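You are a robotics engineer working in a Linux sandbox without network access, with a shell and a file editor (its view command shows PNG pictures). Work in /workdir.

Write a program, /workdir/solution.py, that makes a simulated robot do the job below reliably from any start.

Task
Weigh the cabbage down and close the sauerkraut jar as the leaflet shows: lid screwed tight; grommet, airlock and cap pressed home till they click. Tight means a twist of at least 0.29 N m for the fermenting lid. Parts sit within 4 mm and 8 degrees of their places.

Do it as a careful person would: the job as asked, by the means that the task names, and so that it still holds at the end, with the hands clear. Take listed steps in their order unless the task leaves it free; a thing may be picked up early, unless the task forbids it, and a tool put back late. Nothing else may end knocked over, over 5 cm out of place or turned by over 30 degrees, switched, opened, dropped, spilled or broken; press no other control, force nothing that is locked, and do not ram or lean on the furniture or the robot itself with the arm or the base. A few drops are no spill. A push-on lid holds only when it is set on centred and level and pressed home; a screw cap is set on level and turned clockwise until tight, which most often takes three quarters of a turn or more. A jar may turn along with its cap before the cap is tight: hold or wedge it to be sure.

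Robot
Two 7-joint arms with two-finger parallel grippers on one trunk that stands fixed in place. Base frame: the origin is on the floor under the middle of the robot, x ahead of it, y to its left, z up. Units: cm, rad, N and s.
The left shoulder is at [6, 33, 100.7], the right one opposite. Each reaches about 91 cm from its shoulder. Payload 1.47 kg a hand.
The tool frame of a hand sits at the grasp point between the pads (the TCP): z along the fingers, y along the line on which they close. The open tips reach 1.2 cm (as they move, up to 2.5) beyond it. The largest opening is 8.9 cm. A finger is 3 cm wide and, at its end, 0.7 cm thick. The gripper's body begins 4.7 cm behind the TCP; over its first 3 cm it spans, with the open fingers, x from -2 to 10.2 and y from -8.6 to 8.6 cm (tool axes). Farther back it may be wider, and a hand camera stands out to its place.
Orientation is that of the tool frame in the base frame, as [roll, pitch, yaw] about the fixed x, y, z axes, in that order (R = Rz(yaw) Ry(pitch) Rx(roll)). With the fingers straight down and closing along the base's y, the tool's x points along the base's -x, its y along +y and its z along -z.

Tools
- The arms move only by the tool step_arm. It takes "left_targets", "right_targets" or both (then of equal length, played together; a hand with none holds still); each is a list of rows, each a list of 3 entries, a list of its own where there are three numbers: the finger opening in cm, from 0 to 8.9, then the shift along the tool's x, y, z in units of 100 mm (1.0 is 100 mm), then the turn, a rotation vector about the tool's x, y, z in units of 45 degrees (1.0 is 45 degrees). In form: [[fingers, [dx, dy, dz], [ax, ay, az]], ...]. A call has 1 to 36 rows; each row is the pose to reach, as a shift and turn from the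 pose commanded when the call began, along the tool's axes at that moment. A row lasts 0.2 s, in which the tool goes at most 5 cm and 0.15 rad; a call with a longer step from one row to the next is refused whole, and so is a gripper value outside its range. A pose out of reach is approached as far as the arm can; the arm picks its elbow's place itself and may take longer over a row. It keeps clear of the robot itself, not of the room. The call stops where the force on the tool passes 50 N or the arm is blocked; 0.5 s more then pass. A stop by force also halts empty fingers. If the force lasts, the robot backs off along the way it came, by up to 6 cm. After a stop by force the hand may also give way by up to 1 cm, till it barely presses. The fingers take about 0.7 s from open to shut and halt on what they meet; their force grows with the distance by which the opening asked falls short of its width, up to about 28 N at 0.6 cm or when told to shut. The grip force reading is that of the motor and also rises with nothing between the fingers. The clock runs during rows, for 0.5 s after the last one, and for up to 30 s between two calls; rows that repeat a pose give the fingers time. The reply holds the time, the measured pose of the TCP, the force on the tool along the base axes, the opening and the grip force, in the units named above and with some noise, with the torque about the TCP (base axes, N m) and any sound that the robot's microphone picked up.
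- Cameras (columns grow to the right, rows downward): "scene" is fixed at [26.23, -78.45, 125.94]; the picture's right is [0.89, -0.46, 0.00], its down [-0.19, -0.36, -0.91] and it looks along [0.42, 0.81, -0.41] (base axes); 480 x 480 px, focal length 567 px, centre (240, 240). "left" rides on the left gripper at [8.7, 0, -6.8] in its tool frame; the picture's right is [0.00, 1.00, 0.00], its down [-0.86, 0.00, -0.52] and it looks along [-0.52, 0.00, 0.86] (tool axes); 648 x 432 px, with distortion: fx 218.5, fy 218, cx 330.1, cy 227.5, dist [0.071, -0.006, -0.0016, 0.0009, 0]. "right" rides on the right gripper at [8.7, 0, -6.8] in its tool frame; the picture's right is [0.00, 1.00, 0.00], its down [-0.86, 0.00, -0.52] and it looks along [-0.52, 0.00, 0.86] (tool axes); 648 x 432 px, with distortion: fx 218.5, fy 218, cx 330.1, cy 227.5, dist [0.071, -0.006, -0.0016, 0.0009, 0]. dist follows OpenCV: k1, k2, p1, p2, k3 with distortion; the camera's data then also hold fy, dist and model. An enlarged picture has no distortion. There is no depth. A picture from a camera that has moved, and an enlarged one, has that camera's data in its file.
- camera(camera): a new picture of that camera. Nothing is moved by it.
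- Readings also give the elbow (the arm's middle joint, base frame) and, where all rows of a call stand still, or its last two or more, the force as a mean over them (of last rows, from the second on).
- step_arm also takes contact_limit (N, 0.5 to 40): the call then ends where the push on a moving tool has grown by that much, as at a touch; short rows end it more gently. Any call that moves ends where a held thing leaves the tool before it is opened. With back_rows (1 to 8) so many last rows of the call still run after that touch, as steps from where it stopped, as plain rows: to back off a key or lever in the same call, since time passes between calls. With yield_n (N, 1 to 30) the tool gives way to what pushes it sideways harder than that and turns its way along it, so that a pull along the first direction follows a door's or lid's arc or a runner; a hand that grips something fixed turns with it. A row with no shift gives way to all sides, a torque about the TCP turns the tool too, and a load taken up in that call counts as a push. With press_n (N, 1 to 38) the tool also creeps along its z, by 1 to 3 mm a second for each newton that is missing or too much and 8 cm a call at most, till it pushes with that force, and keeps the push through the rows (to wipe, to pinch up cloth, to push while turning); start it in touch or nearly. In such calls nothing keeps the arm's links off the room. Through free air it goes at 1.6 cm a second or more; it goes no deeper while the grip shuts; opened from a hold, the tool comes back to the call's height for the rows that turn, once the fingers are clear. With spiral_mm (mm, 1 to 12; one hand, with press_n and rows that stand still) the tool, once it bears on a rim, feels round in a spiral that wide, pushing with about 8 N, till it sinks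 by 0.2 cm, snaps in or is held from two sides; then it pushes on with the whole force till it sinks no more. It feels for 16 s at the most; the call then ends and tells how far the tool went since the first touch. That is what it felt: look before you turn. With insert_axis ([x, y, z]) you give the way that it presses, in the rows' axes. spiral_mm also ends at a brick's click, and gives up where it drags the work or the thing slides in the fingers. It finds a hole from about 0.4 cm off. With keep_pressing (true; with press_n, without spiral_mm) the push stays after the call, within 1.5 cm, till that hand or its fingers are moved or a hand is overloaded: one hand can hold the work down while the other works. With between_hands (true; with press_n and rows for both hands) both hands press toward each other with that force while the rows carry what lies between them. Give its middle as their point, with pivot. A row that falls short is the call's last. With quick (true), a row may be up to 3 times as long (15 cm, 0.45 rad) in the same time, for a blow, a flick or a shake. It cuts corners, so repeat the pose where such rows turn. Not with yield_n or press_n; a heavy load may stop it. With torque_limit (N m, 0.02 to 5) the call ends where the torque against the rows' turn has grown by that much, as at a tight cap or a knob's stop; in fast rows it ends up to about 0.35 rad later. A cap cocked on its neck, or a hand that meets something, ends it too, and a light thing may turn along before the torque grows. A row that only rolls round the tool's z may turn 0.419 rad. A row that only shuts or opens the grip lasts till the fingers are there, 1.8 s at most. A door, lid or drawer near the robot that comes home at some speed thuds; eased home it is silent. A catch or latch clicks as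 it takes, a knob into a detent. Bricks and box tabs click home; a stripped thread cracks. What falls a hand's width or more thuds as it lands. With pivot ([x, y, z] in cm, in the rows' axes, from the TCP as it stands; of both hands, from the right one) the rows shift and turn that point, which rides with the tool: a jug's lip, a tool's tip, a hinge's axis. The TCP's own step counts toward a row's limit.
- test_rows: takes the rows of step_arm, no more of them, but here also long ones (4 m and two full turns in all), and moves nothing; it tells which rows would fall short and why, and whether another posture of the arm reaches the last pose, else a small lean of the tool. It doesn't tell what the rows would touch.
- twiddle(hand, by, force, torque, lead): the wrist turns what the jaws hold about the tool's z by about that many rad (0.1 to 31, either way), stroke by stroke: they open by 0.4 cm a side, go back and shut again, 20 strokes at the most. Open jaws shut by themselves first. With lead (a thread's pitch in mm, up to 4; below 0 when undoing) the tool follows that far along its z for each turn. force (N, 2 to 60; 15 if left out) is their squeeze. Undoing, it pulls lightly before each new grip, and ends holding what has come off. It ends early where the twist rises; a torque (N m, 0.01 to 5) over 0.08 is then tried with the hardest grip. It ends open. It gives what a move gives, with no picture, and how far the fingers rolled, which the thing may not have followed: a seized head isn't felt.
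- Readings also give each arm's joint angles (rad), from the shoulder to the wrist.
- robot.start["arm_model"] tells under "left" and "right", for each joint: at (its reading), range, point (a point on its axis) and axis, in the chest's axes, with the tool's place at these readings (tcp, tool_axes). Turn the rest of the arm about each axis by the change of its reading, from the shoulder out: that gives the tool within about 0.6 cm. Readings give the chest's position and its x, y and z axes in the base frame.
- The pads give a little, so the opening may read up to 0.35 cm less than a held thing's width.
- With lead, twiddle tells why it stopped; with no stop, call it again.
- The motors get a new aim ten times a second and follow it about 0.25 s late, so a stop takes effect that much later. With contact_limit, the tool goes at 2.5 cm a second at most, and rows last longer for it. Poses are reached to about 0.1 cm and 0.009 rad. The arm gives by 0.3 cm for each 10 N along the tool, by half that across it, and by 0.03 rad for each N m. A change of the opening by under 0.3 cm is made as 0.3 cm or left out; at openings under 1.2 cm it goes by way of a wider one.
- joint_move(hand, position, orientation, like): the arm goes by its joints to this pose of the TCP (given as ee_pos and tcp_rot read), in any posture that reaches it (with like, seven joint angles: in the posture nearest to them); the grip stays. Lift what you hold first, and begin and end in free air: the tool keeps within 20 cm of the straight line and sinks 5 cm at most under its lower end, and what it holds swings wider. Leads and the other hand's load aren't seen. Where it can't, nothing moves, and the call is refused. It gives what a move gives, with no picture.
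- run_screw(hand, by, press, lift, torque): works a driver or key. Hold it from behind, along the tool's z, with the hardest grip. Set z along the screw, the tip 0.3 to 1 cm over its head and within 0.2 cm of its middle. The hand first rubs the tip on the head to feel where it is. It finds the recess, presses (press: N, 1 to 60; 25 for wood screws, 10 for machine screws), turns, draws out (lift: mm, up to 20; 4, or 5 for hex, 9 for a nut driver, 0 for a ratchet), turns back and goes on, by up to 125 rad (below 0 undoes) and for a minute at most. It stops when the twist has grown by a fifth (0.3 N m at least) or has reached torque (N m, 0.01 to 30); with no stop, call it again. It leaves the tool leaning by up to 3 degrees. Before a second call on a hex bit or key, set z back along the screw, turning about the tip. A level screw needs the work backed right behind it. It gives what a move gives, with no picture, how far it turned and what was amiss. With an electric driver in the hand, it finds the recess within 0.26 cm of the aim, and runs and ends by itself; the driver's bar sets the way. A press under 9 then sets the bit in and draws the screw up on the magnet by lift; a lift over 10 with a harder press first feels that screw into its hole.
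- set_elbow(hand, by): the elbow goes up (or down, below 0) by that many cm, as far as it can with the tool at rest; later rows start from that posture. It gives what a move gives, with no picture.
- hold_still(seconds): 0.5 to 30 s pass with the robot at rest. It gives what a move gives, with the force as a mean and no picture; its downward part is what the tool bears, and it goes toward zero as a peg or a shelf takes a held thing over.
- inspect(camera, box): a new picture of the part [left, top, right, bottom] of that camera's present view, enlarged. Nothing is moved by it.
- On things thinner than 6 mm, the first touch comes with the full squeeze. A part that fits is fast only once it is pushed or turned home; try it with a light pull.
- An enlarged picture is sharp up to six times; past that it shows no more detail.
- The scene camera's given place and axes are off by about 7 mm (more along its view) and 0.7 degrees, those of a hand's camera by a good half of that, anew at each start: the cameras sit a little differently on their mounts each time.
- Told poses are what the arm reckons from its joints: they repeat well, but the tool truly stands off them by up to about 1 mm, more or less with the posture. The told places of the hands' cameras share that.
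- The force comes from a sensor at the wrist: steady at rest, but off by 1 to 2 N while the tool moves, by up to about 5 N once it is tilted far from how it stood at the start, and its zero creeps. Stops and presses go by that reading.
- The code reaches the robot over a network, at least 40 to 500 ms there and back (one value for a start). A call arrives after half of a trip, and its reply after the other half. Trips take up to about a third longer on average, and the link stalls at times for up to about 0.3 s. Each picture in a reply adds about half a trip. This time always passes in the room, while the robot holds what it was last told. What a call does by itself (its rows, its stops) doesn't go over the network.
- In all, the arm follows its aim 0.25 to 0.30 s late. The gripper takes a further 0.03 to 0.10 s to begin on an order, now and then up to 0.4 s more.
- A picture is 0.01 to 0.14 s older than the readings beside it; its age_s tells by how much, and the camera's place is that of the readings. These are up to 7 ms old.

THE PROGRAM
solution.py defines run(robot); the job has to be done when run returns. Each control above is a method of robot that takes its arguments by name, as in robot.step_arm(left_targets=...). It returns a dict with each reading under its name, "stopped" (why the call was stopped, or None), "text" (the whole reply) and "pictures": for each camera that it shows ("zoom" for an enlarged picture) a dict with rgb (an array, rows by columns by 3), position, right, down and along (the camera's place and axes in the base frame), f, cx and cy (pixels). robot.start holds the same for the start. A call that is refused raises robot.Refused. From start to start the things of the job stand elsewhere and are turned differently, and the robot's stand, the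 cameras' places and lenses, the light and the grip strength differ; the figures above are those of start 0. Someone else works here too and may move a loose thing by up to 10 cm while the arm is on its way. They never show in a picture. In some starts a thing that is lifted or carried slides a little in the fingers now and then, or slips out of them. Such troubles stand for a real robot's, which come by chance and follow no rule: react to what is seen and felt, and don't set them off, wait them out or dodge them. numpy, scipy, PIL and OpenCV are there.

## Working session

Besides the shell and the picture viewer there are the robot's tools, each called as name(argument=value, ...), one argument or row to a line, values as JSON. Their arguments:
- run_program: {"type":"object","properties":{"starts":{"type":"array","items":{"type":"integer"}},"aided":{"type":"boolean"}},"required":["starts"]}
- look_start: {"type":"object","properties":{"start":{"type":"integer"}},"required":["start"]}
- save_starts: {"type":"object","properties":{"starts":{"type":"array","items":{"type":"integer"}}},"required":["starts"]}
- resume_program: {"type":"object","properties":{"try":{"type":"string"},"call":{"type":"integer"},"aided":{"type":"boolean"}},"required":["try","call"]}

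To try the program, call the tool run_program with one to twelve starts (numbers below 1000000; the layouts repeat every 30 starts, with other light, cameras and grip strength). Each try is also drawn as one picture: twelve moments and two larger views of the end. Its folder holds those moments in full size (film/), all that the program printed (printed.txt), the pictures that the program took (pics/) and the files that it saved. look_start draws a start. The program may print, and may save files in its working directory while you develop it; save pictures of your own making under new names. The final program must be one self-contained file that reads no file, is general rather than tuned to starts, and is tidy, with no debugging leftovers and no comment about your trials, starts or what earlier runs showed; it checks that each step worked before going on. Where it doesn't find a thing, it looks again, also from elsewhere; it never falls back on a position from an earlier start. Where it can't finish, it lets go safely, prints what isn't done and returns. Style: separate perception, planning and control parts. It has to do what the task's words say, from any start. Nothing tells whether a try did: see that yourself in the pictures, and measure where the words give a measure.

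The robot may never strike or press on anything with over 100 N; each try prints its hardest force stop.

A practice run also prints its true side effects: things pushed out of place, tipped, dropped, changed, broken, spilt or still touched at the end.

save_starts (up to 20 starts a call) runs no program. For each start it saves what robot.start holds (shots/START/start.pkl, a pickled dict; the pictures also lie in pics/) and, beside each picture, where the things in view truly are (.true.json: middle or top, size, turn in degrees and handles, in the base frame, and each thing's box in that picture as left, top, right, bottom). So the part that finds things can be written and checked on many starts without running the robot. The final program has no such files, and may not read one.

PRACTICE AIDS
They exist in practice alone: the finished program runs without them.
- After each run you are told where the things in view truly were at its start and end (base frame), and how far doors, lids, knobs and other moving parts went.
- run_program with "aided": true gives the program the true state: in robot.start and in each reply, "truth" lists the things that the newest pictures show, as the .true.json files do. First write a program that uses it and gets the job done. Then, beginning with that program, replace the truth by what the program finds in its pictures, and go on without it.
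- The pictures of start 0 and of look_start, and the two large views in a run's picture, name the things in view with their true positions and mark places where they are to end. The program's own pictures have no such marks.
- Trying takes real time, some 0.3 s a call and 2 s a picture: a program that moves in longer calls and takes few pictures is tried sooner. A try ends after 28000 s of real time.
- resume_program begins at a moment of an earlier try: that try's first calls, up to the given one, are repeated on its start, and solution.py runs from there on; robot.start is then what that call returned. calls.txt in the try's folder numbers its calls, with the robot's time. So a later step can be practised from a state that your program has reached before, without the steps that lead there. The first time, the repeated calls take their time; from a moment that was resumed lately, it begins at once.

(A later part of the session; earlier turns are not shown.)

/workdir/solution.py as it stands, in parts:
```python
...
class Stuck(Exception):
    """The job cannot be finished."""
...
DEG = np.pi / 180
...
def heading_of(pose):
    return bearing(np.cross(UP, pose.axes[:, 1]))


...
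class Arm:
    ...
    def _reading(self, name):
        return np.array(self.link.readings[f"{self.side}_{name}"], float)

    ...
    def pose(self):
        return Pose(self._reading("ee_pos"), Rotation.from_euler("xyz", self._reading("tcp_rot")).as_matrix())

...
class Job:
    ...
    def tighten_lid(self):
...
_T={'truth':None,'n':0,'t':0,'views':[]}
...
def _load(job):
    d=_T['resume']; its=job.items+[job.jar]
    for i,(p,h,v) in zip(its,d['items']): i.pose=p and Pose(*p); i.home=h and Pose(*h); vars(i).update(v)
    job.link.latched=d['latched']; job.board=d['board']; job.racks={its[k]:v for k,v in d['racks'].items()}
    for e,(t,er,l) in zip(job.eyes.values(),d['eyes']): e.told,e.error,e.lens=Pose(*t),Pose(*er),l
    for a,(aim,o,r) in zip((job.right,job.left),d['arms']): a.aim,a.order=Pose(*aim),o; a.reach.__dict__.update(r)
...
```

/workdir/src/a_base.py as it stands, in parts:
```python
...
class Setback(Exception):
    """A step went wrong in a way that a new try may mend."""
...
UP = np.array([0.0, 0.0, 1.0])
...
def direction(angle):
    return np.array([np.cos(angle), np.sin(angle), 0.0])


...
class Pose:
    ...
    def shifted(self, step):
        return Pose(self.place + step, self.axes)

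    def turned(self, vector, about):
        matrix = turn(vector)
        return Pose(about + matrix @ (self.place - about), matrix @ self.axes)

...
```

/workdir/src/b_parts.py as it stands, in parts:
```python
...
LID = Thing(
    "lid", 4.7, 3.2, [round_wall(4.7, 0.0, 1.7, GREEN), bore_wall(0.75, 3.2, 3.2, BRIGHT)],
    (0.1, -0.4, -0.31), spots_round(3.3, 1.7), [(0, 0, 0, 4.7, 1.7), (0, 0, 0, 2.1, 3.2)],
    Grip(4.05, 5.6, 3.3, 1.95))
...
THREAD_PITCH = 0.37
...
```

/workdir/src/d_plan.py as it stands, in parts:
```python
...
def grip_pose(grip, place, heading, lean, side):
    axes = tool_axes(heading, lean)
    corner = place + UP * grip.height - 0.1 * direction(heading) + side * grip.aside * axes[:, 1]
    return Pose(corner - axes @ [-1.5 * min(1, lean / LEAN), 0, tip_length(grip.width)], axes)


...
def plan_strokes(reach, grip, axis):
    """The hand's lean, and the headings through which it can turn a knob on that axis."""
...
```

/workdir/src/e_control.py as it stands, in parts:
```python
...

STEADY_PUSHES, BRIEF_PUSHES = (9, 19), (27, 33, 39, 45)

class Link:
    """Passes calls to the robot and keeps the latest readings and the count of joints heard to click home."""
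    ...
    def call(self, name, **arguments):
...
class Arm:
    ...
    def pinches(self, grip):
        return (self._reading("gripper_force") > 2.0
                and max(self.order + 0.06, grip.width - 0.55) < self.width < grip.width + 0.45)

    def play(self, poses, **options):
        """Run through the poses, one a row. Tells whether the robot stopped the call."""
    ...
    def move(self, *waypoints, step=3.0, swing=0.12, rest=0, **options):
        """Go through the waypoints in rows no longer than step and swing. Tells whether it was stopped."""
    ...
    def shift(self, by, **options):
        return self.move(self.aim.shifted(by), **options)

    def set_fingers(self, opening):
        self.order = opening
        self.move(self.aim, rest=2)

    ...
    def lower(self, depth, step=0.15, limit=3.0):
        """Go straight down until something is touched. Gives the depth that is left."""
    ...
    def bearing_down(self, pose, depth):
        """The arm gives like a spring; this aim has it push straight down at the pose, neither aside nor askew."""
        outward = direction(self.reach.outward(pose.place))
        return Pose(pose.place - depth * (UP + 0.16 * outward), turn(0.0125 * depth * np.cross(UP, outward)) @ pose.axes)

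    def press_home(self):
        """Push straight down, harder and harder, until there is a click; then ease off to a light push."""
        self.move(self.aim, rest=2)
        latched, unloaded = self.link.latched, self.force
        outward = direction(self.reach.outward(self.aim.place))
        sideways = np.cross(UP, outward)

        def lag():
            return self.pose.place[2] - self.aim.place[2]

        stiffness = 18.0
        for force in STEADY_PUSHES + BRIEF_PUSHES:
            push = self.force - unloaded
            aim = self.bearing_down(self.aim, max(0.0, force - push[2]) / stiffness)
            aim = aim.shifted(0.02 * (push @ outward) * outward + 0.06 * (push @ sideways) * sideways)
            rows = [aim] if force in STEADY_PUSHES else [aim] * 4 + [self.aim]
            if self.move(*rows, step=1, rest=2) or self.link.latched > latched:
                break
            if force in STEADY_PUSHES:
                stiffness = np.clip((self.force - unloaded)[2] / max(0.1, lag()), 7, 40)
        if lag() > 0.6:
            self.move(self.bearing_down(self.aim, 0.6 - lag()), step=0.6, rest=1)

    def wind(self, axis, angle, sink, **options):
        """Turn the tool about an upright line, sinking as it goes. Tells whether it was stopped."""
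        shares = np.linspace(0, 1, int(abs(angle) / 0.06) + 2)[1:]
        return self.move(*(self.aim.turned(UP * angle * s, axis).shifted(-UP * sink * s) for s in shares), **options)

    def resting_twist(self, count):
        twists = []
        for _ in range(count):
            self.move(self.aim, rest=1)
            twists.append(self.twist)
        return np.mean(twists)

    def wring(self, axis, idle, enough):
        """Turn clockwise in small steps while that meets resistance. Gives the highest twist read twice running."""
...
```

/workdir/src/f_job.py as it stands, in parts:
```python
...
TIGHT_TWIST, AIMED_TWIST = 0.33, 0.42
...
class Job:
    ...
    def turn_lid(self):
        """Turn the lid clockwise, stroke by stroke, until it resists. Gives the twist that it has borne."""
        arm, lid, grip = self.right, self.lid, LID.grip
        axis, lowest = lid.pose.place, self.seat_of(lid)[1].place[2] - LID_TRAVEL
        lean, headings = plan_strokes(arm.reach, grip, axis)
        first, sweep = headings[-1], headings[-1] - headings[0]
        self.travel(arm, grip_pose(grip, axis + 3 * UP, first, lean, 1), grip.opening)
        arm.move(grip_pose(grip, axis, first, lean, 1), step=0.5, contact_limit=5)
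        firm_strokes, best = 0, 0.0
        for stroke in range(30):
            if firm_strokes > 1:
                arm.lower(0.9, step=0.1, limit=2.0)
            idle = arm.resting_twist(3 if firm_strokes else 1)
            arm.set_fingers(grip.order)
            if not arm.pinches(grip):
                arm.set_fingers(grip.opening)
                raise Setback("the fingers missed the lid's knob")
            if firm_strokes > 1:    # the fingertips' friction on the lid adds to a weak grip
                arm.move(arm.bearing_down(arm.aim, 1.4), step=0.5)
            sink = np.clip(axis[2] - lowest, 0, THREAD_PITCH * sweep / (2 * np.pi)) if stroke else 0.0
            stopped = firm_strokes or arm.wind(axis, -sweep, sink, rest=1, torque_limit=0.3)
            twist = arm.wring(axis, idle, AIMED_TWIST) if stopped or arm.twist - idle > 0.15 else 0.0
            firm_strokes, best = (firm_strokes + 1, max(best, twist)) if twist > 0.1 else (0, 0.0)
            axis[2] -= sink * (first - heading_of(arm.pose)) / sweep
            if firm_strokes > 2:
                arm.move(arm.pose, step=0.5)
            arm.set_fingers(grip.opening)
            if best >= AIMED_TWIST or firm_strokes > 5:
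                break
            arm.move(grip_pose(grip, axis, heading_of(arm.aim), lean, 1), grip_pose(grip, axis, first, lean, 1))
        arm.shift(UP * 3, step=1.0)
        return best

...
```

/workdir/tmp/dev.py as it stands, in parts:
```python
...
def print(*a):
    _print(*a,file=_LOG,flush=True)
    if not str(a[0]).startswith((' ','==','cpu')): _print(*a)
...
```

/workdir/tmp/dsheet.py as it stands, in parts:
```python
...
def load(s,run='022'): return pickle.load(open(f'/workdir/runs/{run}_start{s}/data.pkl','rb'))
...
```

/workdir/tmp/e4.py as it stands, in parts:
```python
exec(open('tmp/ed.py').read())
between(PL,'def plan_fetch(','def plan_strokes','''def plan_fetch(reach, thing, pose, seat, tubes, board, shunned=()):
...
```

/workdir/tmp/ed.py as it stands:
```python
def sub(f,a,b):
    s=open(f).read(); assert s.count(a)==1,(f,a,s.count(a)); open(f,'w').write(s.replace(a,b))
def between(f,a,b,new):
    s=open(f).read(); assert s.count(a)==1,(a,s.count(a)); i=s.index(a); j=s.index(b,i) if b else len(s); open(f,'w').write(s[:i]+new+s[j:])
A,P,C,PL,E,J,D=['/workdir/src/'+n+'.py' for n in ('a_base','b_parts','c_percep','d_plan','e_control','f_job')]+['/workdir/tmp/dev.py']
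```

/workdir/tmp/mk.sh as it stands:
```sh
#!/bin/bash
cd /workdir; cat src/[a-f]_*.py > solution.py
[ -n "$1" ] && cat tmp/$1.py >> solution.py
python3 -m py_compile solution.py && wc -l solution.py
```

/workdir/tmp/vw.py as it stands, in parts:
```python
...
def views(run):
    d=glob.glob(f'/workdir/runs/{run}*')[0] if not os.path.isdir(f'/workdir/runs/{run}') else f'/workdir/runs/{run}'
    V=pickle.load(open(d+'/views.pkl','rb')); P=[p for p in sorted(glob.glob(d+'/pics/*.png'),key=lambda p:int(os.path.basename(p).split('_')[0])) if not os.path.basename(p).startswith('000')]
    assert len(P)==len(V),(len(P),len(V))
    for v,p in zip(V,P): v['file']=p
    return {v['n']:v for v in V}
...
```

```bash
cd /workdir
grep "   h " runs/033_start3/log.txt | head -14 | sed 's/  */ /g'; cat > tmp/t9.py <<'E'
import pickle,sys,glob
for r in sys.argv[1:]:
    V=pickle.load(open(f'runs/{r}/views.pkl','rb')); print('##',r); last=None
    for v in V:
        T=[x for x in v['truth'] or [] if x['name'] in('sauerkraut jar','press disc','half weight','slate slab') and (x['centre'][2]>80 or 'slab' in x['name'])]
        if sum(x['name']=='half weight' for x in T)<2: continue
        s=' '.join(f"{x['name'][-4:]} {x['centre'][0]},{x['centre'][1]} {x['yaw']:.0f}" for x in sorted(T,key=lambda x:(x['name'],x['centre'][1])))
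        if s!=last: print(v['n'],v['who'],s)
        last=s
E
python3 tmp/t9.py 033_start3 030_start1 030_start13; for d in runs/030_*; do echo "# $d"; awk '/== fit dust cap/{f=1} f' $d/log.txt | grep "push\|heard" | sed 's/  */ /g' | cut -c1-40 | tr '\n' '|'; echo; done
```

```text
 h 15 z 91.67 Tz 0.02 F [0.5 0. 0. ] w 4.07
 h -22 z 91.9 Tz -0.01 F [-0.7 -2.4 0.6] w 4.07
 h 15 z 91.68 Tz 0.11 F [ 3.1 -2.5 0.1] w 3.96
 h -22 z 91.64 Tz 0.0 F [ 3. -3.5 0.6] w 3.96
 h 14 z 91.62 Tz 0.07 F [ 3.4 -1.8 0. ] w 4.07
 h -22 z 91.58 Tz 0.03 F [ 2.3 -3.6 0.2] w 4.07
 h 14 z 91.52 Tz 0.07 F [ 3.6 -2.1 -0.2] w 4.05
 h -23 z 91.49 Tz 0.02 F [ 2.9 -3.4 0.8] w 4.05
 h 14 z 91.45 Tz 0.09 F [ 3. -2.4 0. ] w 3.96
 h -22 z 91.43 Tz 0.01 F [ 2.6 -2.5 -0.4] w 3.96
 h 14 z 91.36 Tz 0.07 F [ 3. -2.1 -0.1] w 4.07
 h -3 z 91.33 Tz -0.04 F [ 2.3 -1. -0.8] w 4.07
 h -3 z 91.33 Tz 0.17 F [ 2.8 -1.5 -0.3] w 4.07
 h -4 z 91.33 Tz 0.29 F [ 3.2 -1.9 -0.2] w 4.07
## 033_start3
102 line_up ight 81.5,-11.0 -92 ight 80.4,-10.6 90 disc 81.4,-8.9 -90  jar 81.5,-9.0 -90 slab 73.5,-9.0 -90
109 look_at_jar ight 81.5,-11.1 -92 ight 81.5,-6.9 89 disc 81.5,-8.9 -90  jar 81.5,-9.0 -90 slab 73.5,-9.0 -90
153 look_at_jar ight 81.5,-11.0 -92 ight 81.6,-6.9 89 disc 81.5,-8.9 -90  jar 81.5,-9.0 -90 slab 73.5,-9.0 -90
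202 look_at_jar ight 81.2,-11.6 -93 ight 81.7,-7.4 77 disc 81.5,-9.4 -99  jar 81.4,-9.3 -96 slab 73.4,-9.1 -92
324 survey ight 81.2,-11.7 -93 ight 81.7,-7.4 77 disc 81.5,-9.4 -99  jar 81.4,-9.3 -96 slab 73.4,-9.1 -92
## 030_start1
114 line_up ight 81.7,-11.2 -87 ight 77.0,-9.9 92 disc 81.5,-8.9 -99  jar 81.5,-9.1 -89 slab 73.5,-9.0 -90
124 look_at_jar ight 81.7,-11.5 -86 ight 81.5,-7.2 92 disc 81.5,-9.2 -98  jar 81.5,-9.1 -89 slab 73.5,-9.0 -90
144 look_at_jar ight 81.7,-11.5 -86 ight 81.5,-7.2 92 disc 81.5,-9.3 -98  jar 81.5,-9.1 -89 slab 73.5,-9.0 -90
167 look_at_jar ight 81.7,-11.5 -86 ight 81.5,-7.2 92 disc 81.5,-9.2 -98  jar 81.5,-9.1 -89 slab 73.5,-9.0 -90
216 look_at_jar ight 81.5,-11.4 -91 ight 81.7,-7.1 87 disc 81.5,-9.2 -103  jar 81.5,-9.0 -94 slab 73.5,-9.0 -90
## 030_start13
97 line_up ight 81.6,-10.9 -93 ight 77.7,-9.9 89 disc 81.5,-8.9 -98  jar 81.5,-9.0 -90 slab 73.5,-9.0 -90
106 look_at_jar ight 81.6,-10.9 -93 ight 81.6,-6.8 86 disc 81.5,-8.9 -98  jar 81.5,-9.0 -90 slab 73.5,-9.0 -90
193 look_at_jar ight 81.5,-10.9 -97 ight 81.9,-6.8 83 disc 81.6,-8.9 -102  jar 81.5,-9.0 -94 slab 73.5,-9.0 -90
216 look_at_jar ight 81.5,-10.9 -97 ight 81.8,-6.8 83 disc 81.6,-8.9 -102  jar 81.5,-9.0 -94 slab 73.5,-9.0 -90
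241 look_at_jar ight 81.5,-10.9 -97 ight 81.8,-6.9 83 disc 81.6,-8.9 -102  jar 81.5,-9.0 -94 slab 73.5,-9.0 -90
# runs/030_start1
 push [ 0.37 1.08 -0.38] z 98.2 lag 0.01| push [0.32 1.23 3.37] z 98.19 lag 0.50| push [ 1.66 1.32 19.12] z 98.16 lag 2.5| [329] ['heard: snap'] z 98.05| push [ 2.28 1.72 18.33] z 98.05 lag 3.3| push [ 2.28 1.72 18.33] z 98.06 lag 1.9|
# runs/030_start13
 push [-0.26 0.72 0.8 ] z 98.03 lag 0.01| push [0.42 1.56 4.34] z 98.02 lag 0.50| [283] ['heard: snap, pop'] z 97.86| push [ 3.4 1.8 20.62] z 97.86 lag 2.52| [284] ['heard: snap'] z 96.14| push [1.49 1.22 7.58] z 96.14 lag 1.72| push [1.49 1.22 7.58] z 96.15 lag 0.61|
# runs/030_start3

# runs/030_start4
 push [-1.18 0.72 0.26] z 98.2 lag 0.01| push [-0.98 0.35 4.27] z 98.19 lag 0.50| push [ 1.11 1.44 19.26] z 98.15 lag 2.3| [326] ['heard: snap'] z 98.02| push [ 0.61 1.24 18.43] z 98.02 lag 3.1| push [ 0.61 1.24 18.43] z 98.02 lag 1.6|
# runs/030_start6
 push [ 0.05 -0.4 1.18] z 98.04 lag 0.00| push [ 0.55 -0.7 4.73] z 98.03 lag 0.49| [285] ['heard: snap, pop'] z 97.89| push [ 3.51 0.48 20.56] z 97.89 lag 2.4| [286] ['heard: snap'] z 97.89| push [ 3.65 0.43 20.89] z 97.89 lag 3.4| push [ 3.65 0.43 20.89] z 97.9 lag 2.02|
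# runs/030_start7
 push [0.51 0.3 0.71] z 98.32 lag 0.01| push [0.97 0.05 4.55] z 98.31 lag 0.50| push [ 2.44 0.76 20.01] z 98.27 lag 2.4| [284] ['heard: snap'] z 96.74| push [3.32 0.57 8.34] z 96.74 lag 1.88| push [3.32 0.57 8.34] z 96.74 lag 0.60|
# runs/030_start8
 push [0.29 0.01 0.84] z 98.16 lag 0.00| push [0.84 0.21 4.37] z 98.16 lag 0.50| push [ 1.43 -0.05 21.45] z 98.14 lag 2.| [275] ['heard: snap'] z 98.0| push [ 4.42 0.46 20.73] z 98.0 lag 3.36| push [ 4.42 0.46 20.73] z 98.01 lag 2.0|
# runs/030_start9
 push [-1.7 0.27 0.56] z 98.11 lag 0.00| push [-0.85 0.39 4.02] z 98.1 lag 0.49| [307] ['heard: snap, pop'] z 97.96| push [ 1.94 1.24 20.2 ] z 97.96 lag 2.5| [308] ['heard: snap'] z 96.09| push [0.36 0.76 6.22] z 96.09 lag 1.64| push [0.36 0.76 6.22] z 96.09 lag 0.60|
```

```bash
cd /workdir && ls runs/033_start3/*.pkl | tr '\n' ' '; cat > tmp/x1.py <<'E'

_pl=Arm.play
def _pp2(self,poses,**o):
    if len(poses)>8 and o.get('torque_limit'):
        r=False
        for b in np.array_split(poses,4):
            r=_pl(self,list(b),**o); _print('h %.0f'%(heading_of(self.pose)/DEG),'off',self.pose.place-b[-1].place,'q',self._reading('joint angles'),self._reading('wrist_force'),'t',_T['t'])
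        _T['k']=_T.get('k',0)+1
        if _T['k']==2: raise Stuck('enough')
        return r
    return _pl(self,poses,**o)
Arm.play=_pp2
Job.do=lambda s:(_load(s),s.tighten_lid())
Job.finish=lambda s:None
E
tmp/mk.sh dev; cat tmp/x1.py >> solution.py; cp runs/033_start3/ck_*_tighten.pkl tmp/resume.pkl; sed -n 153,162p runs/033_start3/calls.txt
```

```text
runs/033_start3/ck_109_sealing_ring.pkl runs/033_start3/ck_131_lid.pkl runs/033_start3/ck_153_tighten.pkl runs/033_start3/ck_202_grommet.pkl runs/033_start3/ck_228_airlock_cup.pkl runs/033_start3/ck_264_float_bell.pkl runs/033_start3/ck_26_press_disc.pkl runs/033_start3/ck_285_dust_cap.pkl runs/033_start3/ck_45_half_weight.pkl runs/033_start3/ck_62_half_weight.pkl runs/033_start3/views.pkl 1635 solution.py
153 296.1 s inspect
154 299.1 s step_arm
155 301.2 s step_arm
156 302.3 s step_arm
157 304.4 s step_arm
158 307.7 s step_arm
159 311.4 s step_arm
160 312.9 s step_arm
161 316.4 s step_arm
162 317.5 s step_arm
```

resume_program(
  try="033_start3",
  call=153,
  aided=true,
)

```text
start 3: the program ran to its end; ended at 315 s after 12 calls; force stops 0; side effects: w jar lid is still touched; picture: runs/034_start3/film.png
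truly, at the start (base frame, cm): press disc middle [62.5, 3.5, 76.7], turned -90.0 degrees; half weight middle [62.5, 12.4, 76.5], turned -90.0 degrees; half weight middle [73.0, 12.4, 76.5], turned -90.0 degrees; sealing ring middle [62.5, -7.6, 75.4], turned -90.0 degrees; float bell middle [60.0, -29.0, 76.5], turned -90.0 degrees; fermenting lid middle [62.5, -19.8, 76.6], turned -90.0 degrees; rubber grommet middle [74.0, -25.0, 77.4], turned -90.0 degrees; airlock cup middle [74.0, -30.8, 78.9], turned -90.0 degrees; dust cap middle [66.5, -31.2, 75.6], turned -90.0 degrees; sauerkraut jar middle [81.5, -9.0, 81.3], turned -90.0 degrees; slate slab middle [73.5, -9.0, 75.7], turned -90.0 degrees; orange t-shirt middle [76.1, 34.3, 77.2], its own corners (two of the hem, then the upper outer ends) [[76.6, 26.4, 74.1], [75.7, 33.6, 74.1], [85.9, 39.2, 74.1], [68.4, 28.8, 74.1]], the middle of its top edge [78.3, 42.6, 74.5], 21% lying open
truly, at the end (base frame, cm): press disc middle [81.5, -8.9, 85.4], turned -91.0 degrees; half weight middle [81.6, -6.8, 85.4], turned 88.0 degrees; half weight middle [81.5, -11.0, 85.4], turned -94.0 degrees; sealing ring middle [81.6, -8.9, 87.4], turned -90.0 degrees; float bell middle [60.0, -29.0, 76.5], turned -90.0 degrees; fermenting lid middle [81.5, -9.0, 88.4], turned -165.0 degrees; rubber grommet middle [74.0, -25.0, 77.4], turned -90.0 degrees; airlock cup middle [74.0, -30.8, 78.9], turned -90.0 degrees; dust cap middle [66.5, -31.2, 75.6], turned -90.0 degrees; sauerkraut jar middle [81.5, -9.0, 81.3], turned -91.0 degrees; slate slab middle [73.5, -9.0, 75.7], turned -90.0 degrees; airlock leaflet middle [103.2, 1.9, 87.3], turned -90.0 degrees
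h 44 off [0.03 0.05 0.01] q [-0.01  0.98  0.49  1.   -0.17  0.77 -0.49] [-1.6  0.4  0.5] t 305.5
h 34 off [ 0.04  0.04 -0.01] q [ 0.04  0.92  0.4   1.08 -0.19  0.68 -0.27] [ 0.1  0.4 -0.1] t 306.8
h 25 off [ 0.04  0.05 -0.02] q [ 0.12  0.88  0.29  1.12 -0.22  0.63 -0.04] [ 1.1 -0.4 -0.1] t 308.1
h 15 off [ 0.04  0.04 -0.03] q [ 0.21  0.87  0.17  1.12 -0.25  0.63  0.2 ] [ 0.4 -1.   0. ] t 309.4
h 4 off [ 0.02  0.04 -0.02] q [ 0.3   0.88  0.06  1.09 -0.28  0.67  0.43] [-0.1 -1.1 -0.2] t 310.7
h -5 off [ 0.02  0.05 -0.03] q [ 0.38  0.91 -0.04  1.02 -0.3   0.74  0.63] [-0.4 -1.8  0. ] t 312.0
h -15 off [-0.02  0.03 -0.03] q [ 0.44  0.97 -0.11  0.91 -0.31  0.85  0.82] [-0.5 -1.6 -0.3] t 313.3
h -22 off [-0.    0.02 -0.04] q [ 0.46  1.03 -0.15  0.79 -0.3   0.96  0.92] [-1.  -1.2 -0.5] t 314.6
Not finished: enough. Not fitted: grommet, airlock cup, float bell, dust cap.
```

```bash
cd /workdir && cat > solution.py <<'E'
def run(robot):
    print('\n'.join(l for l in robot.start['text'].split('\n') if not l.startswith(('left','chest'))))
    r=robot.hold_still(seconds=1); print(r['right_ee_pos'],r['right_tcp_rot'])
E
```

```text
(no output)
```

resume_program(
  try="033_start3",
  call=159,
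  aided=true,
)

```text
start 3: the program ran to its end; ended at 313 s after 1 calls; force stops 0; side effects: w jar lid is still touched; picture: runs/035_start3/film.png
truly, at the start (base frame, cm): press disc middle [62.5, 3.5, 76.7], turned -90.0 degrees; half weight middle [62.5, 12.4, 76.5], turned -90.0 degrees; half weight middle [73.0, 12.4, 76.5], turned -90.0 degrees; sealing ring middle [62.5, -7.6, 75.4], turned -90.0 degrees; float bell middle [60.0, -29.0, 76.5], turned -90.0 degrees; fermenting lid middle [62.5, -19.8, 76.6], turned -90.0 degrees; rubber grommet middle [74.0, -25.0, 77.4], turned -90.0 degrees; airlock cup middle [74.0, -30.8, 78.9], turned -90.0 degrees; dust cap middle [66.5, -31.2, 75.6], turned -90.0 degrees; sauerkraut jar middle [81.5, -9.0, 81.3], turned -90.0 degrees; slate slab middle [73.5, -9.0, 75.7], turned -90.0 degrees; orange t-shirt middle [76.1, 34.3, 77.2], its own corners (two of the hem, then the upper outer ends) [[76.6, 26.4, 74.1], [75.7, 33.6, 74.1], [85.9, 39.2, 74.1], [68.4, 28.8, 74.1]], the middle of its top edge [78.3, 42.6, 74.5], 21% lying open
truly, at the end (base frame, cm): press disc middle [81.6, -9.3, 85.4], turned -99.0 degrees; half weight middle [81.8, -7.2, 85.4], turned 77.0 degrees; half weight middle [81.4, -11.5, 85.5], turned -93.0 degrees; float bell middle [59.5, -28.8, 76.5], turned -90.0 degrees; fermenting lid middle [81.5, -9.1, 88.5], turned -166.0 degrees; rubber grommet middle [73.4, -25.1, 77.4], turned -93.0 degrees; airlock cup middle [73.1, -30.9, 78.9], turned -94.0 degrees; dust cap middle [66.2, -31.1, 75.6], turned -90.0 degrees; sauerkraut jar middle [81.5, -9.2, 81.4], turned -95.0 degrees; slate slab middle [73.4, -9.1, 75.7], turned -92.0 degrees; airlock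 leaflet middle [103.2, 1.9, 87.3], turned -90.0 degrees
time_s: 311.4
right_ee_pos: [81.46, -9.01, 91.88]
right_tcp_rot: [3.136, -0.543, -0.387]
right_wrist_force: [-0.7, -2.4, 0.6]
right_wrist_torque: [-0.06, 0.15, -0.01]
right_grip_width: 4.07
right_gripper_force: 27.3
right_joint angles: [0.468, 1.03, -0.161, 0.787, -0.3, 0.963, 0.925]
right_elbow: [31.21, -21.19, 111.31]
right joints allow a turn about the tool's z of: [2.269, -4.189]
[81.46, -9.0, 91.88] [3.136, -0.545, -0.387]
```

```bash
cd /workdir && cat src/[a-f]_*.py > solution.py && cat >> solution.py <<'E'

def run(robot):
    link=Link(robot); arm=Arm(link,'right'); arm.order=3.3
    base=arm.aim; axis=base.place+0.1*direction(heading_of(base))
    for k in range(3):
        arm.play([base.turned(-UP*(4*k+i+1)*3*DEG,axis) for i in range(4)],torque_limit=0.3)
        r=link.call('camera',camera='right')
        print(link.readings['time_s'],arm.pose.place,arm._reading('wrist_force'),[(t['name'][-4:],t['centre'],t['yaw'],t['tilt']) for t in r['truth'] if t['name'][-3:] in('jar','lid','lab')])
E
```

```text
(no output)
```

resume_program(
  try="033_start3",
  call=158,
  aided=true,
)

```text
start 3: the program ran to its end; ended at 313 s after 6 calls; force stops 0; side effects: w jar lid is still touched; picture: runs/036_start3/film.png
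truly, at the start (base frame, cm): press disc middle [62.5, 3.5, 76.7], turned -90.0 degrees; half weight middle [62.5, 12.4, 76.5], turned -90.0 degrees; half weight middle [73.0, 12.4, 76.5], turned -90.0 degrees; sealing ring middle [62.5, -7.6, 75.4], turned -90.0 degrees; float bell middle [60.0, -29.0, 76.5], turned -90.0 degrees; fermenting lid middle [62.5, -19.8, 76.6], turned -90.0 degrees; rubber grommet middle [74.0, -25.0, 77.4], turned -90.0 degrees; airlock cup middle [74.0, -30.8, 78.9], turned -90.0 degrees; dust cap middle [66.5, -31.2, 75.6], turned -90.0 degrees; sauerkraut jar middle [81.5, -9.0, 81.3], turned -90.0 degrees; slate slab middle [73.5, -9.0, 75.7], turned -90.0 degrees; orange t-shirt middle [76.1, 34.3, 77.2], its own corners (two of the hem, then the upper outer ends) [[76.6, 26.4, 74.1], [75.7, 33.6, 74.1], [85.9, 39.2, 74.1], [68.4, 28.8, 74.1]], the middle of its top edge [78.3, 42.6, 74.5], 21% lying open
truly, at the end (base frame, cm): press disc middle [81.5, -8.9, 85.3], turned -91.0 degrees; half weight middle [81.6, -6.8, 85.4], turned 88.0 degrees; half weight middle [81.5, -11.0, 85.4], turned -94.0 degrees; float bell middle [60.0, -29.0, 76.5], turned -90.0 degrees; fermenting lid middle [81.5, -9.0, 88.4], turned -165.0 degrees; rubber grommet middle [74.0, -25.0, 77.4], turned -90.0 degrees; airlock cup middle [74.0, -30.8, 78.9], turned -90.0 degrees; dust cap middle [66.5, -31.2, 75.6], turned -90.0 degrees; sauerkraut jar middle [81.5, -9.0, 81.3], turned -91.0 degrees; slate slab middle [73.5, -9.0, 75.7], turned -90.0 degrees; airlock leaflet middle [103.2, 1.9, 87.3], turned -90.0 degrees
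309.2 [81.46 -8.92 91.65] [ 1.4 -0.7 -0.1] [(' lid', [81.6, -9.0, 88.4], -141.0, 0), (' jar', [81.6, -9.0, 81.3], -90.0, 0), ('slab', [73.5, -9.0, 75.7], -90.0, 0)]
310.9 [81.48 -8.91 91.64] [-0.3 -1.4 -0.3] [(' lid', [81.6, -9.0, 88.4], -153.0, 0), (' jar', [81.6, -9.0, 81.3], -90.0, 0), ('slab', [73.5, -9.0, 75.7], -90.0, 0)]
312.6 [81.44 -8.91 91.63] [-0.9 -1.5 -0.4] [(' lid', [81.5, -9.0, 88.4], -165.0, 0), (' jar', [81.5, -9.0, 81.3], -91.0, 0), ('slab', [73.5, -9.0, 75.7], -90.0, 0)]
```

```bash
cd /workdir && cat src/[a-f]_*.py > solution.py && cat >> solution.py <<'E'

def run(robot):
    link=Link(robot); arm=Arm(link,'right'); arm.order=3.3
    base=arm.aim; axis=base.place+0.1*direction(heading_of(base))
    print(heading_of(base)/DEG)
    arm.play([base.turned(-UP*min(i+1,11)*3.33*DEG,axis) for i in range(12)],torque_limit=0.3)
    r=link.call('camera',camera='right')
    print(link.readings['time_s'],arm.pose.place,arm._reading('wrist_force'),[(t['name'][-4:],t['centre'],t['yaw'],t['tilt']) for t in r['truth'] if t['name'][-3:] in('jar','lid','lab')])
E
```

```text
(no output)
```

resume_program(
  try="033_start3",
  call=158,
  aided=true,
)

```text
start 3: the program ran to its end; ended at 311 s after 2 calls; force stops 0; side effects: w jar lid is still touched; picture: runs/037_start3/film.png
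truly, at the start (base frame, cm): press disc middle [62.5, 3.5, 76.7], turned -90.0 degrees; half weight middle [62.5, 12.4, 76.5], turned -90.0 degrees; half weight middle [73.0, 12.4, 76.5], turned -90.0 degrees; sealing ring middle [62.5, -7.6, 75.4], turned -90.0 degrees; float bell middle [60.0, -29.0, 76.5], turned -90.0 degrees; fermenting lid middle [62.5, -19.8, 76.6], turned -90.0 degrees; rubber grommet middle [74.0, -25.0, 77.4], turned -90.0 degrees; airlock cup middle [74.0, -30.8, 78.9], turned -90.0 degrees; dust cap middle [66.5, -31.2, 75.6], turned -90.0 degrees; sauerkraut jar middle [81.5, -9.0, 81.3], turned -90.0 degrees; slate slab middle [73.5, -9.0, 75.7], turned -90.0 degrees; orange t-shirt middle [76.1, 34.3, 77.2], its own corners (two of the hem, then the upper outer ends) [[76.6, 26.4, 74.1], [75.7, 33.6, 74.1], [85.9, 39.2, 74.1], [68.4, 28.8, 74.1]], the middle of its top edge [78.3, 42.6, 74.5], 21% lying open
truly, at the end (base frame, cm): press disc middle [81.5, -8.9, 85.3], turned -91.0 degrees; half weight middle [81.6, -6.8, 85.4], turned 88.0 degrees; half weight middle [81.6, -11.0, 85.4], turned -93.0 degrees; float bell middle [60.0, -29.0, 76.5], turned -90.0 degrees; fermenting lid middle [81.6, -9.0, 88.4], turned -166.0 degrees; rubber grommet middle [74.0, -25.0, 77.4], turned -90.0 degrees; airlock cup middle [74.0, -30.8, 78.9], turned -90.0 degrees; dust cap middle [66.5, -31.2, 75.6], turned -90.0 degrees; sauerkraut jar middle [81.6, -9.0, 81.3], turned -91.0 degrees; slate slab middle [73.5, -9.0, 75.7], turned -90.0 degrees; airlock leaflet middle [103.2, 1.9, 87.3], turned -90.0 degrees
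14.504062503715616
310.8 [81.49 -8.91 91.63] [-0.5 -1.1 -0.4] [(' lid', [81.6, -9.0, 88.4], -166.0, 0), (' jar', [81.6, -9.0, 81.3], -91.0, 0), ('slab', [73.5, -9.0, 75.7], -90.0, 0)]
```

```bash
cd /workdir && cat > tmp/x2.py <<'E'

import pickle
def run(robot):
    link=Link(robot); arm=Arm(link,'right'); arm.order=3.3
    d=pickle.load(open('/workdir/runs/033_start3/ck_153_tighten.pkl','rb')); arm.reach.__dict__.update(d['arms'][0][2])
    axis=d['items'][4][0][0]; lean,hs=plan_strokes(arm.reach,LID.grip,axis); sweep=hs[-1]-hs[0]
    base=grip_pose(LID.grip,axis,hs[-1],lean,1)
    sh=np.linspace(0,1,int(sweep/.06)+2)[1:]; poses=[base.turned(-UP*sweep*s,axis) for s in sh]; poses+=[poses[-1]]
    a,b=np.array_split(poses,2); arm.aim=a[-1]; print(len(a),len(b),heading_of(a[-1])/DEG)
    arm.play(list(b)[:NROWS],torque_limit=0.3); print(link.readings['text'].split('\n')[0])
    r=link.call('camera',camera='right')
    print(link.readings['time_s'],arm.pose.place,arm._reading('wrist_force'),arm._reading('wrist_torque'),[(t['name'][-4:],t['centre'],t['yaw'],t['tilt']) for t in r['truth'] if t['name'][-3:] in('jar','lid','lab')])
E
cat src/[a-f]_*.py tmp/x2.py > solution.py; echo "NROWS=20" >> solution.py
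```

```text
(no output)
```

resume_program(
  try="033_start3",
  call=158,
  aided=true,
)

```text
start 3: the program ran to its end; ended at 311 s after 2 calls; force stops 0; side effects: w jar lid is still touched; picture: runs/038_start3/film.png
truly, at the start (base frame, cm): press disc middle [62.5, 3.5, 76.7], turned -90.0 degrees; half weight middle [62.5, 12.4, 76.5], turned -90.0 degrees; half weight middle [73.0, 12.4, 76.5], turned -90.0 degrees; sealing ring middle [62.5, -7.6, 75.4], turned -90.0 degrees; float bell middle [60.0, -29.0, 76.5], turned -90.0 degrees; fermenting lid middle [62.5, -19.8, 76.6], turned -90.0 degrees; rubber grommet middle [74.0, -25.0, 77.4], turned -90.0 degrees; airlock cup middle [74.0, -30.8, 78.9], turned -90.0 degrees; dust cap middle [66.5, -31.2, 75.6], turned -90.0 degrees; sauerkraut jar middle [81.5, -9.0, 81.3], turned -90.0 degrees; slate slab middle [73.5, -9.0, 75.7], turned -90.0 degrees; orange t-shirt middle [76.1, 34.3, 77.2], its own corners (two of the hem, then the upper outer ends) [[76.6, 26.4, 74.1], [75.7, 33.6, 74.1], [85.9, 39.2, 74.1], [68.4, 28.8, 74.1]], the middle of its top edge [78.3, 42.6, 74.5], 21% lying open
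truly, at the end (base frame, cm): press disc middle [81.5, -8.9, 85.3], turned -91.0 degrees; half weight middle [81.6, -6.9, 85.4], turned 88.0 degrees; half weight middle [81.5, -11.0, 85.4], turned -94.0 degrees; float bell middle [60.0, -29.0, 76.5], turned -90.0 degrees; fermenting lid middle [81.6, -9.0, 88.4], turned -166.0 degrees; rubber grommet middle [74.0, -25.0, 77.4], turned -90.0 degrees; airlock cup middle [74.0, -30.8, 78.9], turned -90.0 degrees; dust cap middle [66.5, -31.2, 75.6], turned -90.0 degrees; sauerkraut jar middle [81.6, -9.0, 81.3], turned -91.0 degrees; slate slab middle [73.5, -9.0, 75.7], turned -90.0 degrees; airlock leaflet middle [103.2, 1.9, 87.3], turned -90.0 degrees
13 12 14.323342697738914
time_s: 310.8
310.8 [81.48 -8.92 91.63] [-0.5 -1.2 -0.4] [-0.01  0.07 -0.02] [(' lid', [81.6, -9.0, 88.4], -166.0, 0), (' jar', [81.6, -9.0, 81.3], -91.0, 0), ('slab', [73.5, -9.0, 75.7], -90.0, 0)]
```

```bash
cd /workdir
cat > tmp/e5.py <<'E'
exec(open('tmp/ed.py').read())
between(E,'    def press_home(self):','    def wind(self','''    def press_home(self):
        """Push straight down, harder and harder, until there is a click; then ease off to a light push."""
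        self.move(self.aim, rest=2)
        touching, latched, unloaded = self.aim, self.link.latched, self.force
        outward = direction(self.reach.outward(touching.place))
        sideways = np.cross(UP, outward)
        depth, drift, stiffness = 0.0, np.zeros(3), 18.0

        def aim_at(depth):
            return self.bearing_down(touching, depth).shifted(depth * drift)

        for force in STEADY_PUSHES + BRIEF_PUSHES:
            push = self.force - unloaded
            deeper = depth + max(0.0, force - push[2]) / stiffness
            if force in STEADY_PUSHES:
                depth = deeper
            stopped = self.move(*[aim_at(deeper)] * (1 if deeper == depth else 4), aim_at(depth), step=1, rest=2)
            if stopped or self.link.latched > latched:
                break
            push = self.force - unloaded
            stiffness = np.clip(push[2] / max(0.1, self.pose.place[2] - self.aim.place[2]), 7, 40)
            drift += (0.03 * (push @ outward) * outward + 0.06 * (push @ sideways) * sideways) / max(1.0, depth)
        lag = self.pose.place[2] - self.aim.place[2]
        if lag > 0.6:
            self.move(self.bearing_down(self.aim, 0.6 - lag).shifted((0.6 - lag) * drift), step=0.6, rest=1)

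''')
sub(E,'STEADY_PUSHES, BRIEF_PUSHES = (9, 19), (27, 33, 39, 45)','STEADY_PUSHES, BRIEF_PUSHES = (9, 10, 15, 20), (26, 32, 38, 44)')
between(J,'        firm_strokes, best = 0, 0.0\n','        arm.shift(UP * 3, step=1.0)\n        return best','''        firm_strokes, best = 0, 0.0
        for _ in range(30):
            helping = firm_strokes > 1      # the fingertips' friction on the lid's top adds to a weak grip
            if helping:
                arm.lower(0.9, step=0.1, limit=2.0)
            idle = arm.resting_twist(3 if firm_strokes else 1)
            arm.set_fingers(grip.order)
            if not arm.pinches(grip):
                arm.set_fingers(grip.opening)
                raise Setback("the fingers missed the lid's knob")
            arm.move(arm.bearing_down(arm.aim, 1.4 if helping else 0.3), step=0.5)
            sink = np.clip(axis[2] - lowest, 0, THREAD_PITCH * sweep / (2 * np.pi))
            stopped = firm_strokes or arm.wind(axis, -sweep, sink, rest=1, torque_limit=0.3)
            twist = arm.wring(axis, idle, AIMED_TWIST) if stopped or arm.twist - idle > 0.15 else 0.0
            firm_strokes, best = (firm_strokes + 1, max(best, twist)) if twist > 0.1 else (0, 0.0)
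            axis[2] -= sink * (first - heading_of(arm.pose)) / sweep
            arm.move(arm.pose, step=0.5)
            arm.set_fingers(grip.opening)
            if best >= AIMED_TWIST or firm_strokes > 5:
                break
            arm.move(grip_pose(grip, axis, heading_of(arm.aim), lean, 1), grip_pose(grip, axis, first, lean, 1))
''')
E
python3 tmp/e5.py; tmp/mk.sh dev; cp runs/033_start3/ck_153_tighten.pkl tmp/resume.pkl
```

```text
1637 solution.py
```

resume_program(
  try="033_start3",
  call=153,
  aided=true,
)

```text
start 3: the program ran to its end; ended at 623 s after 185 calls; force stops 0; side effects: none; picture: runs/039_start3/film.png
truly, at the start (base frame, cm): press disc middle [62.5, 3.5, 76.7], turned -90.0 degrees; half weight middle [62.5, 12.4, 76.5], turned -90.0 degrees; half weight middle [73.0, 12.4, 76.5], turned -90.0 degrees; sealing ring middle [62.5, -7.6, 75.4], turned -90.0 degrees; float bell middle [60.0, -29.0, 76.5], turned -90.0 degrees; fermenting lid middle [62.5, -19.8, 76.6], turned -90.0 degrees; rubber grommet middle [74.0, -25.0, 77.4], turned -90.0 degrees; airlock cup middle [74.0, -30.8, 78.9], turned -90.0 degrees; dust cap middle [66.5, -31.2, 75.6], turned -90.0 degrees; sauerkraut jar middle [81.5, -9.0, 81.3], turned -90.0 degrees; slate slab middle [73.5, -9.0, 75.7], turned -90.0 degrees; orange t-shirt middle [76.1, 34.3, 77.2], its own corners (two of the hem, then the upper outer ends) [[76.6, 26.4, 74.1], [75.7, 33.6, 74.1], [85.9, 39.2, 74.1], [68.4, 28.8, 74.1]], the middle of its top edge [78.3, 42.6, 74.5], 21% lying open
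truly, at the end (base frame, cm): press disc middle [81.5, -9.0, 85.3], turned -94.0 degrees; half weight middle [81.7, -6.9, 85.4], turned 85.0 degrees; half weight middle [81.4, -11.1, 85.4], turned -96.0 degrees; fermenting lid middle [81.5, -9.0, 88.0], turned 176.0 degrees; rubber grommet middle [81.5, -9.0, 89.6], turned -69.0 degrees; airlock cup middle [81.5, -9.0, 92.2], turned -90.0 degrees; dust cap middle [81.5, -9.0, 95.5], turned -90.0 degrees; slate slab middle [73.5, -9.0, 75.7], turned -90.0 degrees; sauerkraut jar middle [81.5, -9.0, 81.3], turned -94.0 degrees
The lid is tight; it bore 0.42 N m.
The jar is closed.
```

```bash
cd /workdir && grep "   h \|push\|heard\|stopped in.*torq" runs/039_start3/log.txt | sed 's/  */ /g;s/ w [0-9.]*$//' | cut -c1-60 | paste - - 
```

```text
 h 14 z 91.62 Tz 0.07 F [ 0. -0.4 2.5]	 h -22 z 91.58 Tz 0.01 F [-0.1 -1.8 4. ]
 h 14 z 91.55 Tz 0.08 F [-0.4 -0.4 3.6]	 h -22 z 91.51 Tz 0.02 F [-0.3 0. 3.6]
 h 14 z 91.48 Tz 0.08 F [-0.1 -0.8 2.3]	 h -22 z 91.41 Tz 0.03 F [-0.2 0.2 3.7]
 h 15 z 91.4 Tz 0.09 F [-0.5 -0.7 3.4]	 h -22 z 91.35 Tz 0.02 F [-0.6 -0.4 3.6]
 h 15 z 91.33 Tz 0.07 F [-0.9 -0.4 3.5]	 h -22 z 91.29 Tz 0.01 F [-0.4 -0.4 4.6]
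 h 14 z 91.18 Tz 0.07 F [-2. -0.7 3.1]	 [47] ['stopped in row 6 (right hand): the torque grew by th
 h 0 z 91.16 Tz -0.13 F [0.8 0. 0.3]	 h -0 z 91.16 Tz 0.19 F [ 0.6 -0.8 0.1]
 h -1 z 91.16 Tz 0.2 F [-0.3 -0.8 -0.3]	 h -3 z 91.16 Tz 0.19 F [ 0.1 -1.6 -0.3]
 h -3 z 91.16 Tz 0.4 F [-1.7 -3.3 0.2]	 h -5 z 91.17 Tz 0.41 F [-0.8 -3.1 0.2]
 h -6 z 91.17 Tz 0.4 F [ 1. -2.8 0. ]	 h -7 z 91.17 Tz 0.35 F [-1.3 -3.1 0.1]
 h -9 z 91.17 Tz 0.32 F [-1.1 -3.1 -0.4]	 h -10 z 91.17 Tz 0.25 F [-1.8 -3.3 0.4]
 h 58 z 91.18 Tz 0.44 F [ 0.7 -1.2 3. ]	 h 57 z 91.17 Tz 0.49 F [ 0.6 -0.9 3.2]
 push [ 0.67 -0.39 0.52] z 92.85 lag 0.00	 push [ 1.26 -0.28 4.02] z 92.86 lag 0.51
 push [ 0.11 -0.61 11.45] z 92.84 lag 1.42	 [91] ['heard: snap'] z 92.75
 push [-0.07 -0.98 15.28] z 92.75 lag 1.86	 push [-0.07 -0.98 15.28] z 92.75 lag 1.44
 push [ 0.68 -0.72 0.75] z 96.41 lag 0.00	 push [ 1.11 -0.2 4.45] z 96.4 lag 0.49
 push [ 0.55 -0.91 11. ] z 96.39 lag 1.31	 push [ 1.61 -0.61 15.71] z 96.39 lag 1.92
 push [-0.01 -1. 20.87] z 96.38 lag 2.56	 push [ 2.26 -0.39 21.41] z 96.38 lag 3.31
 [117] ['heard: snap'] z 96.26	 push [ 0.89 -0.24 20.55] z 96.26 lag 3.85
 push [ 0.89 -0.24 20.55] z 96.27 lag 1.99	 push [ 0.65 -0.71 0.75] z 99.12 lag 0.01
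 push [ 1.44 -0.52 4.73] z 99.06 lag 0.45	 push [ 0.91 -0.57 10.46] z 99.03 lag 1.10
 push [ 0.57 -0.82 14.93] z 99.01 lag 1.68	 [181] ['heard: snap'] z 98.93
 push [ 2.89 -0.15 19.71] z 98.93 lag 2.29	 push [ 2.89 -0.15 19.71] z 98.97 lag 1.77
```

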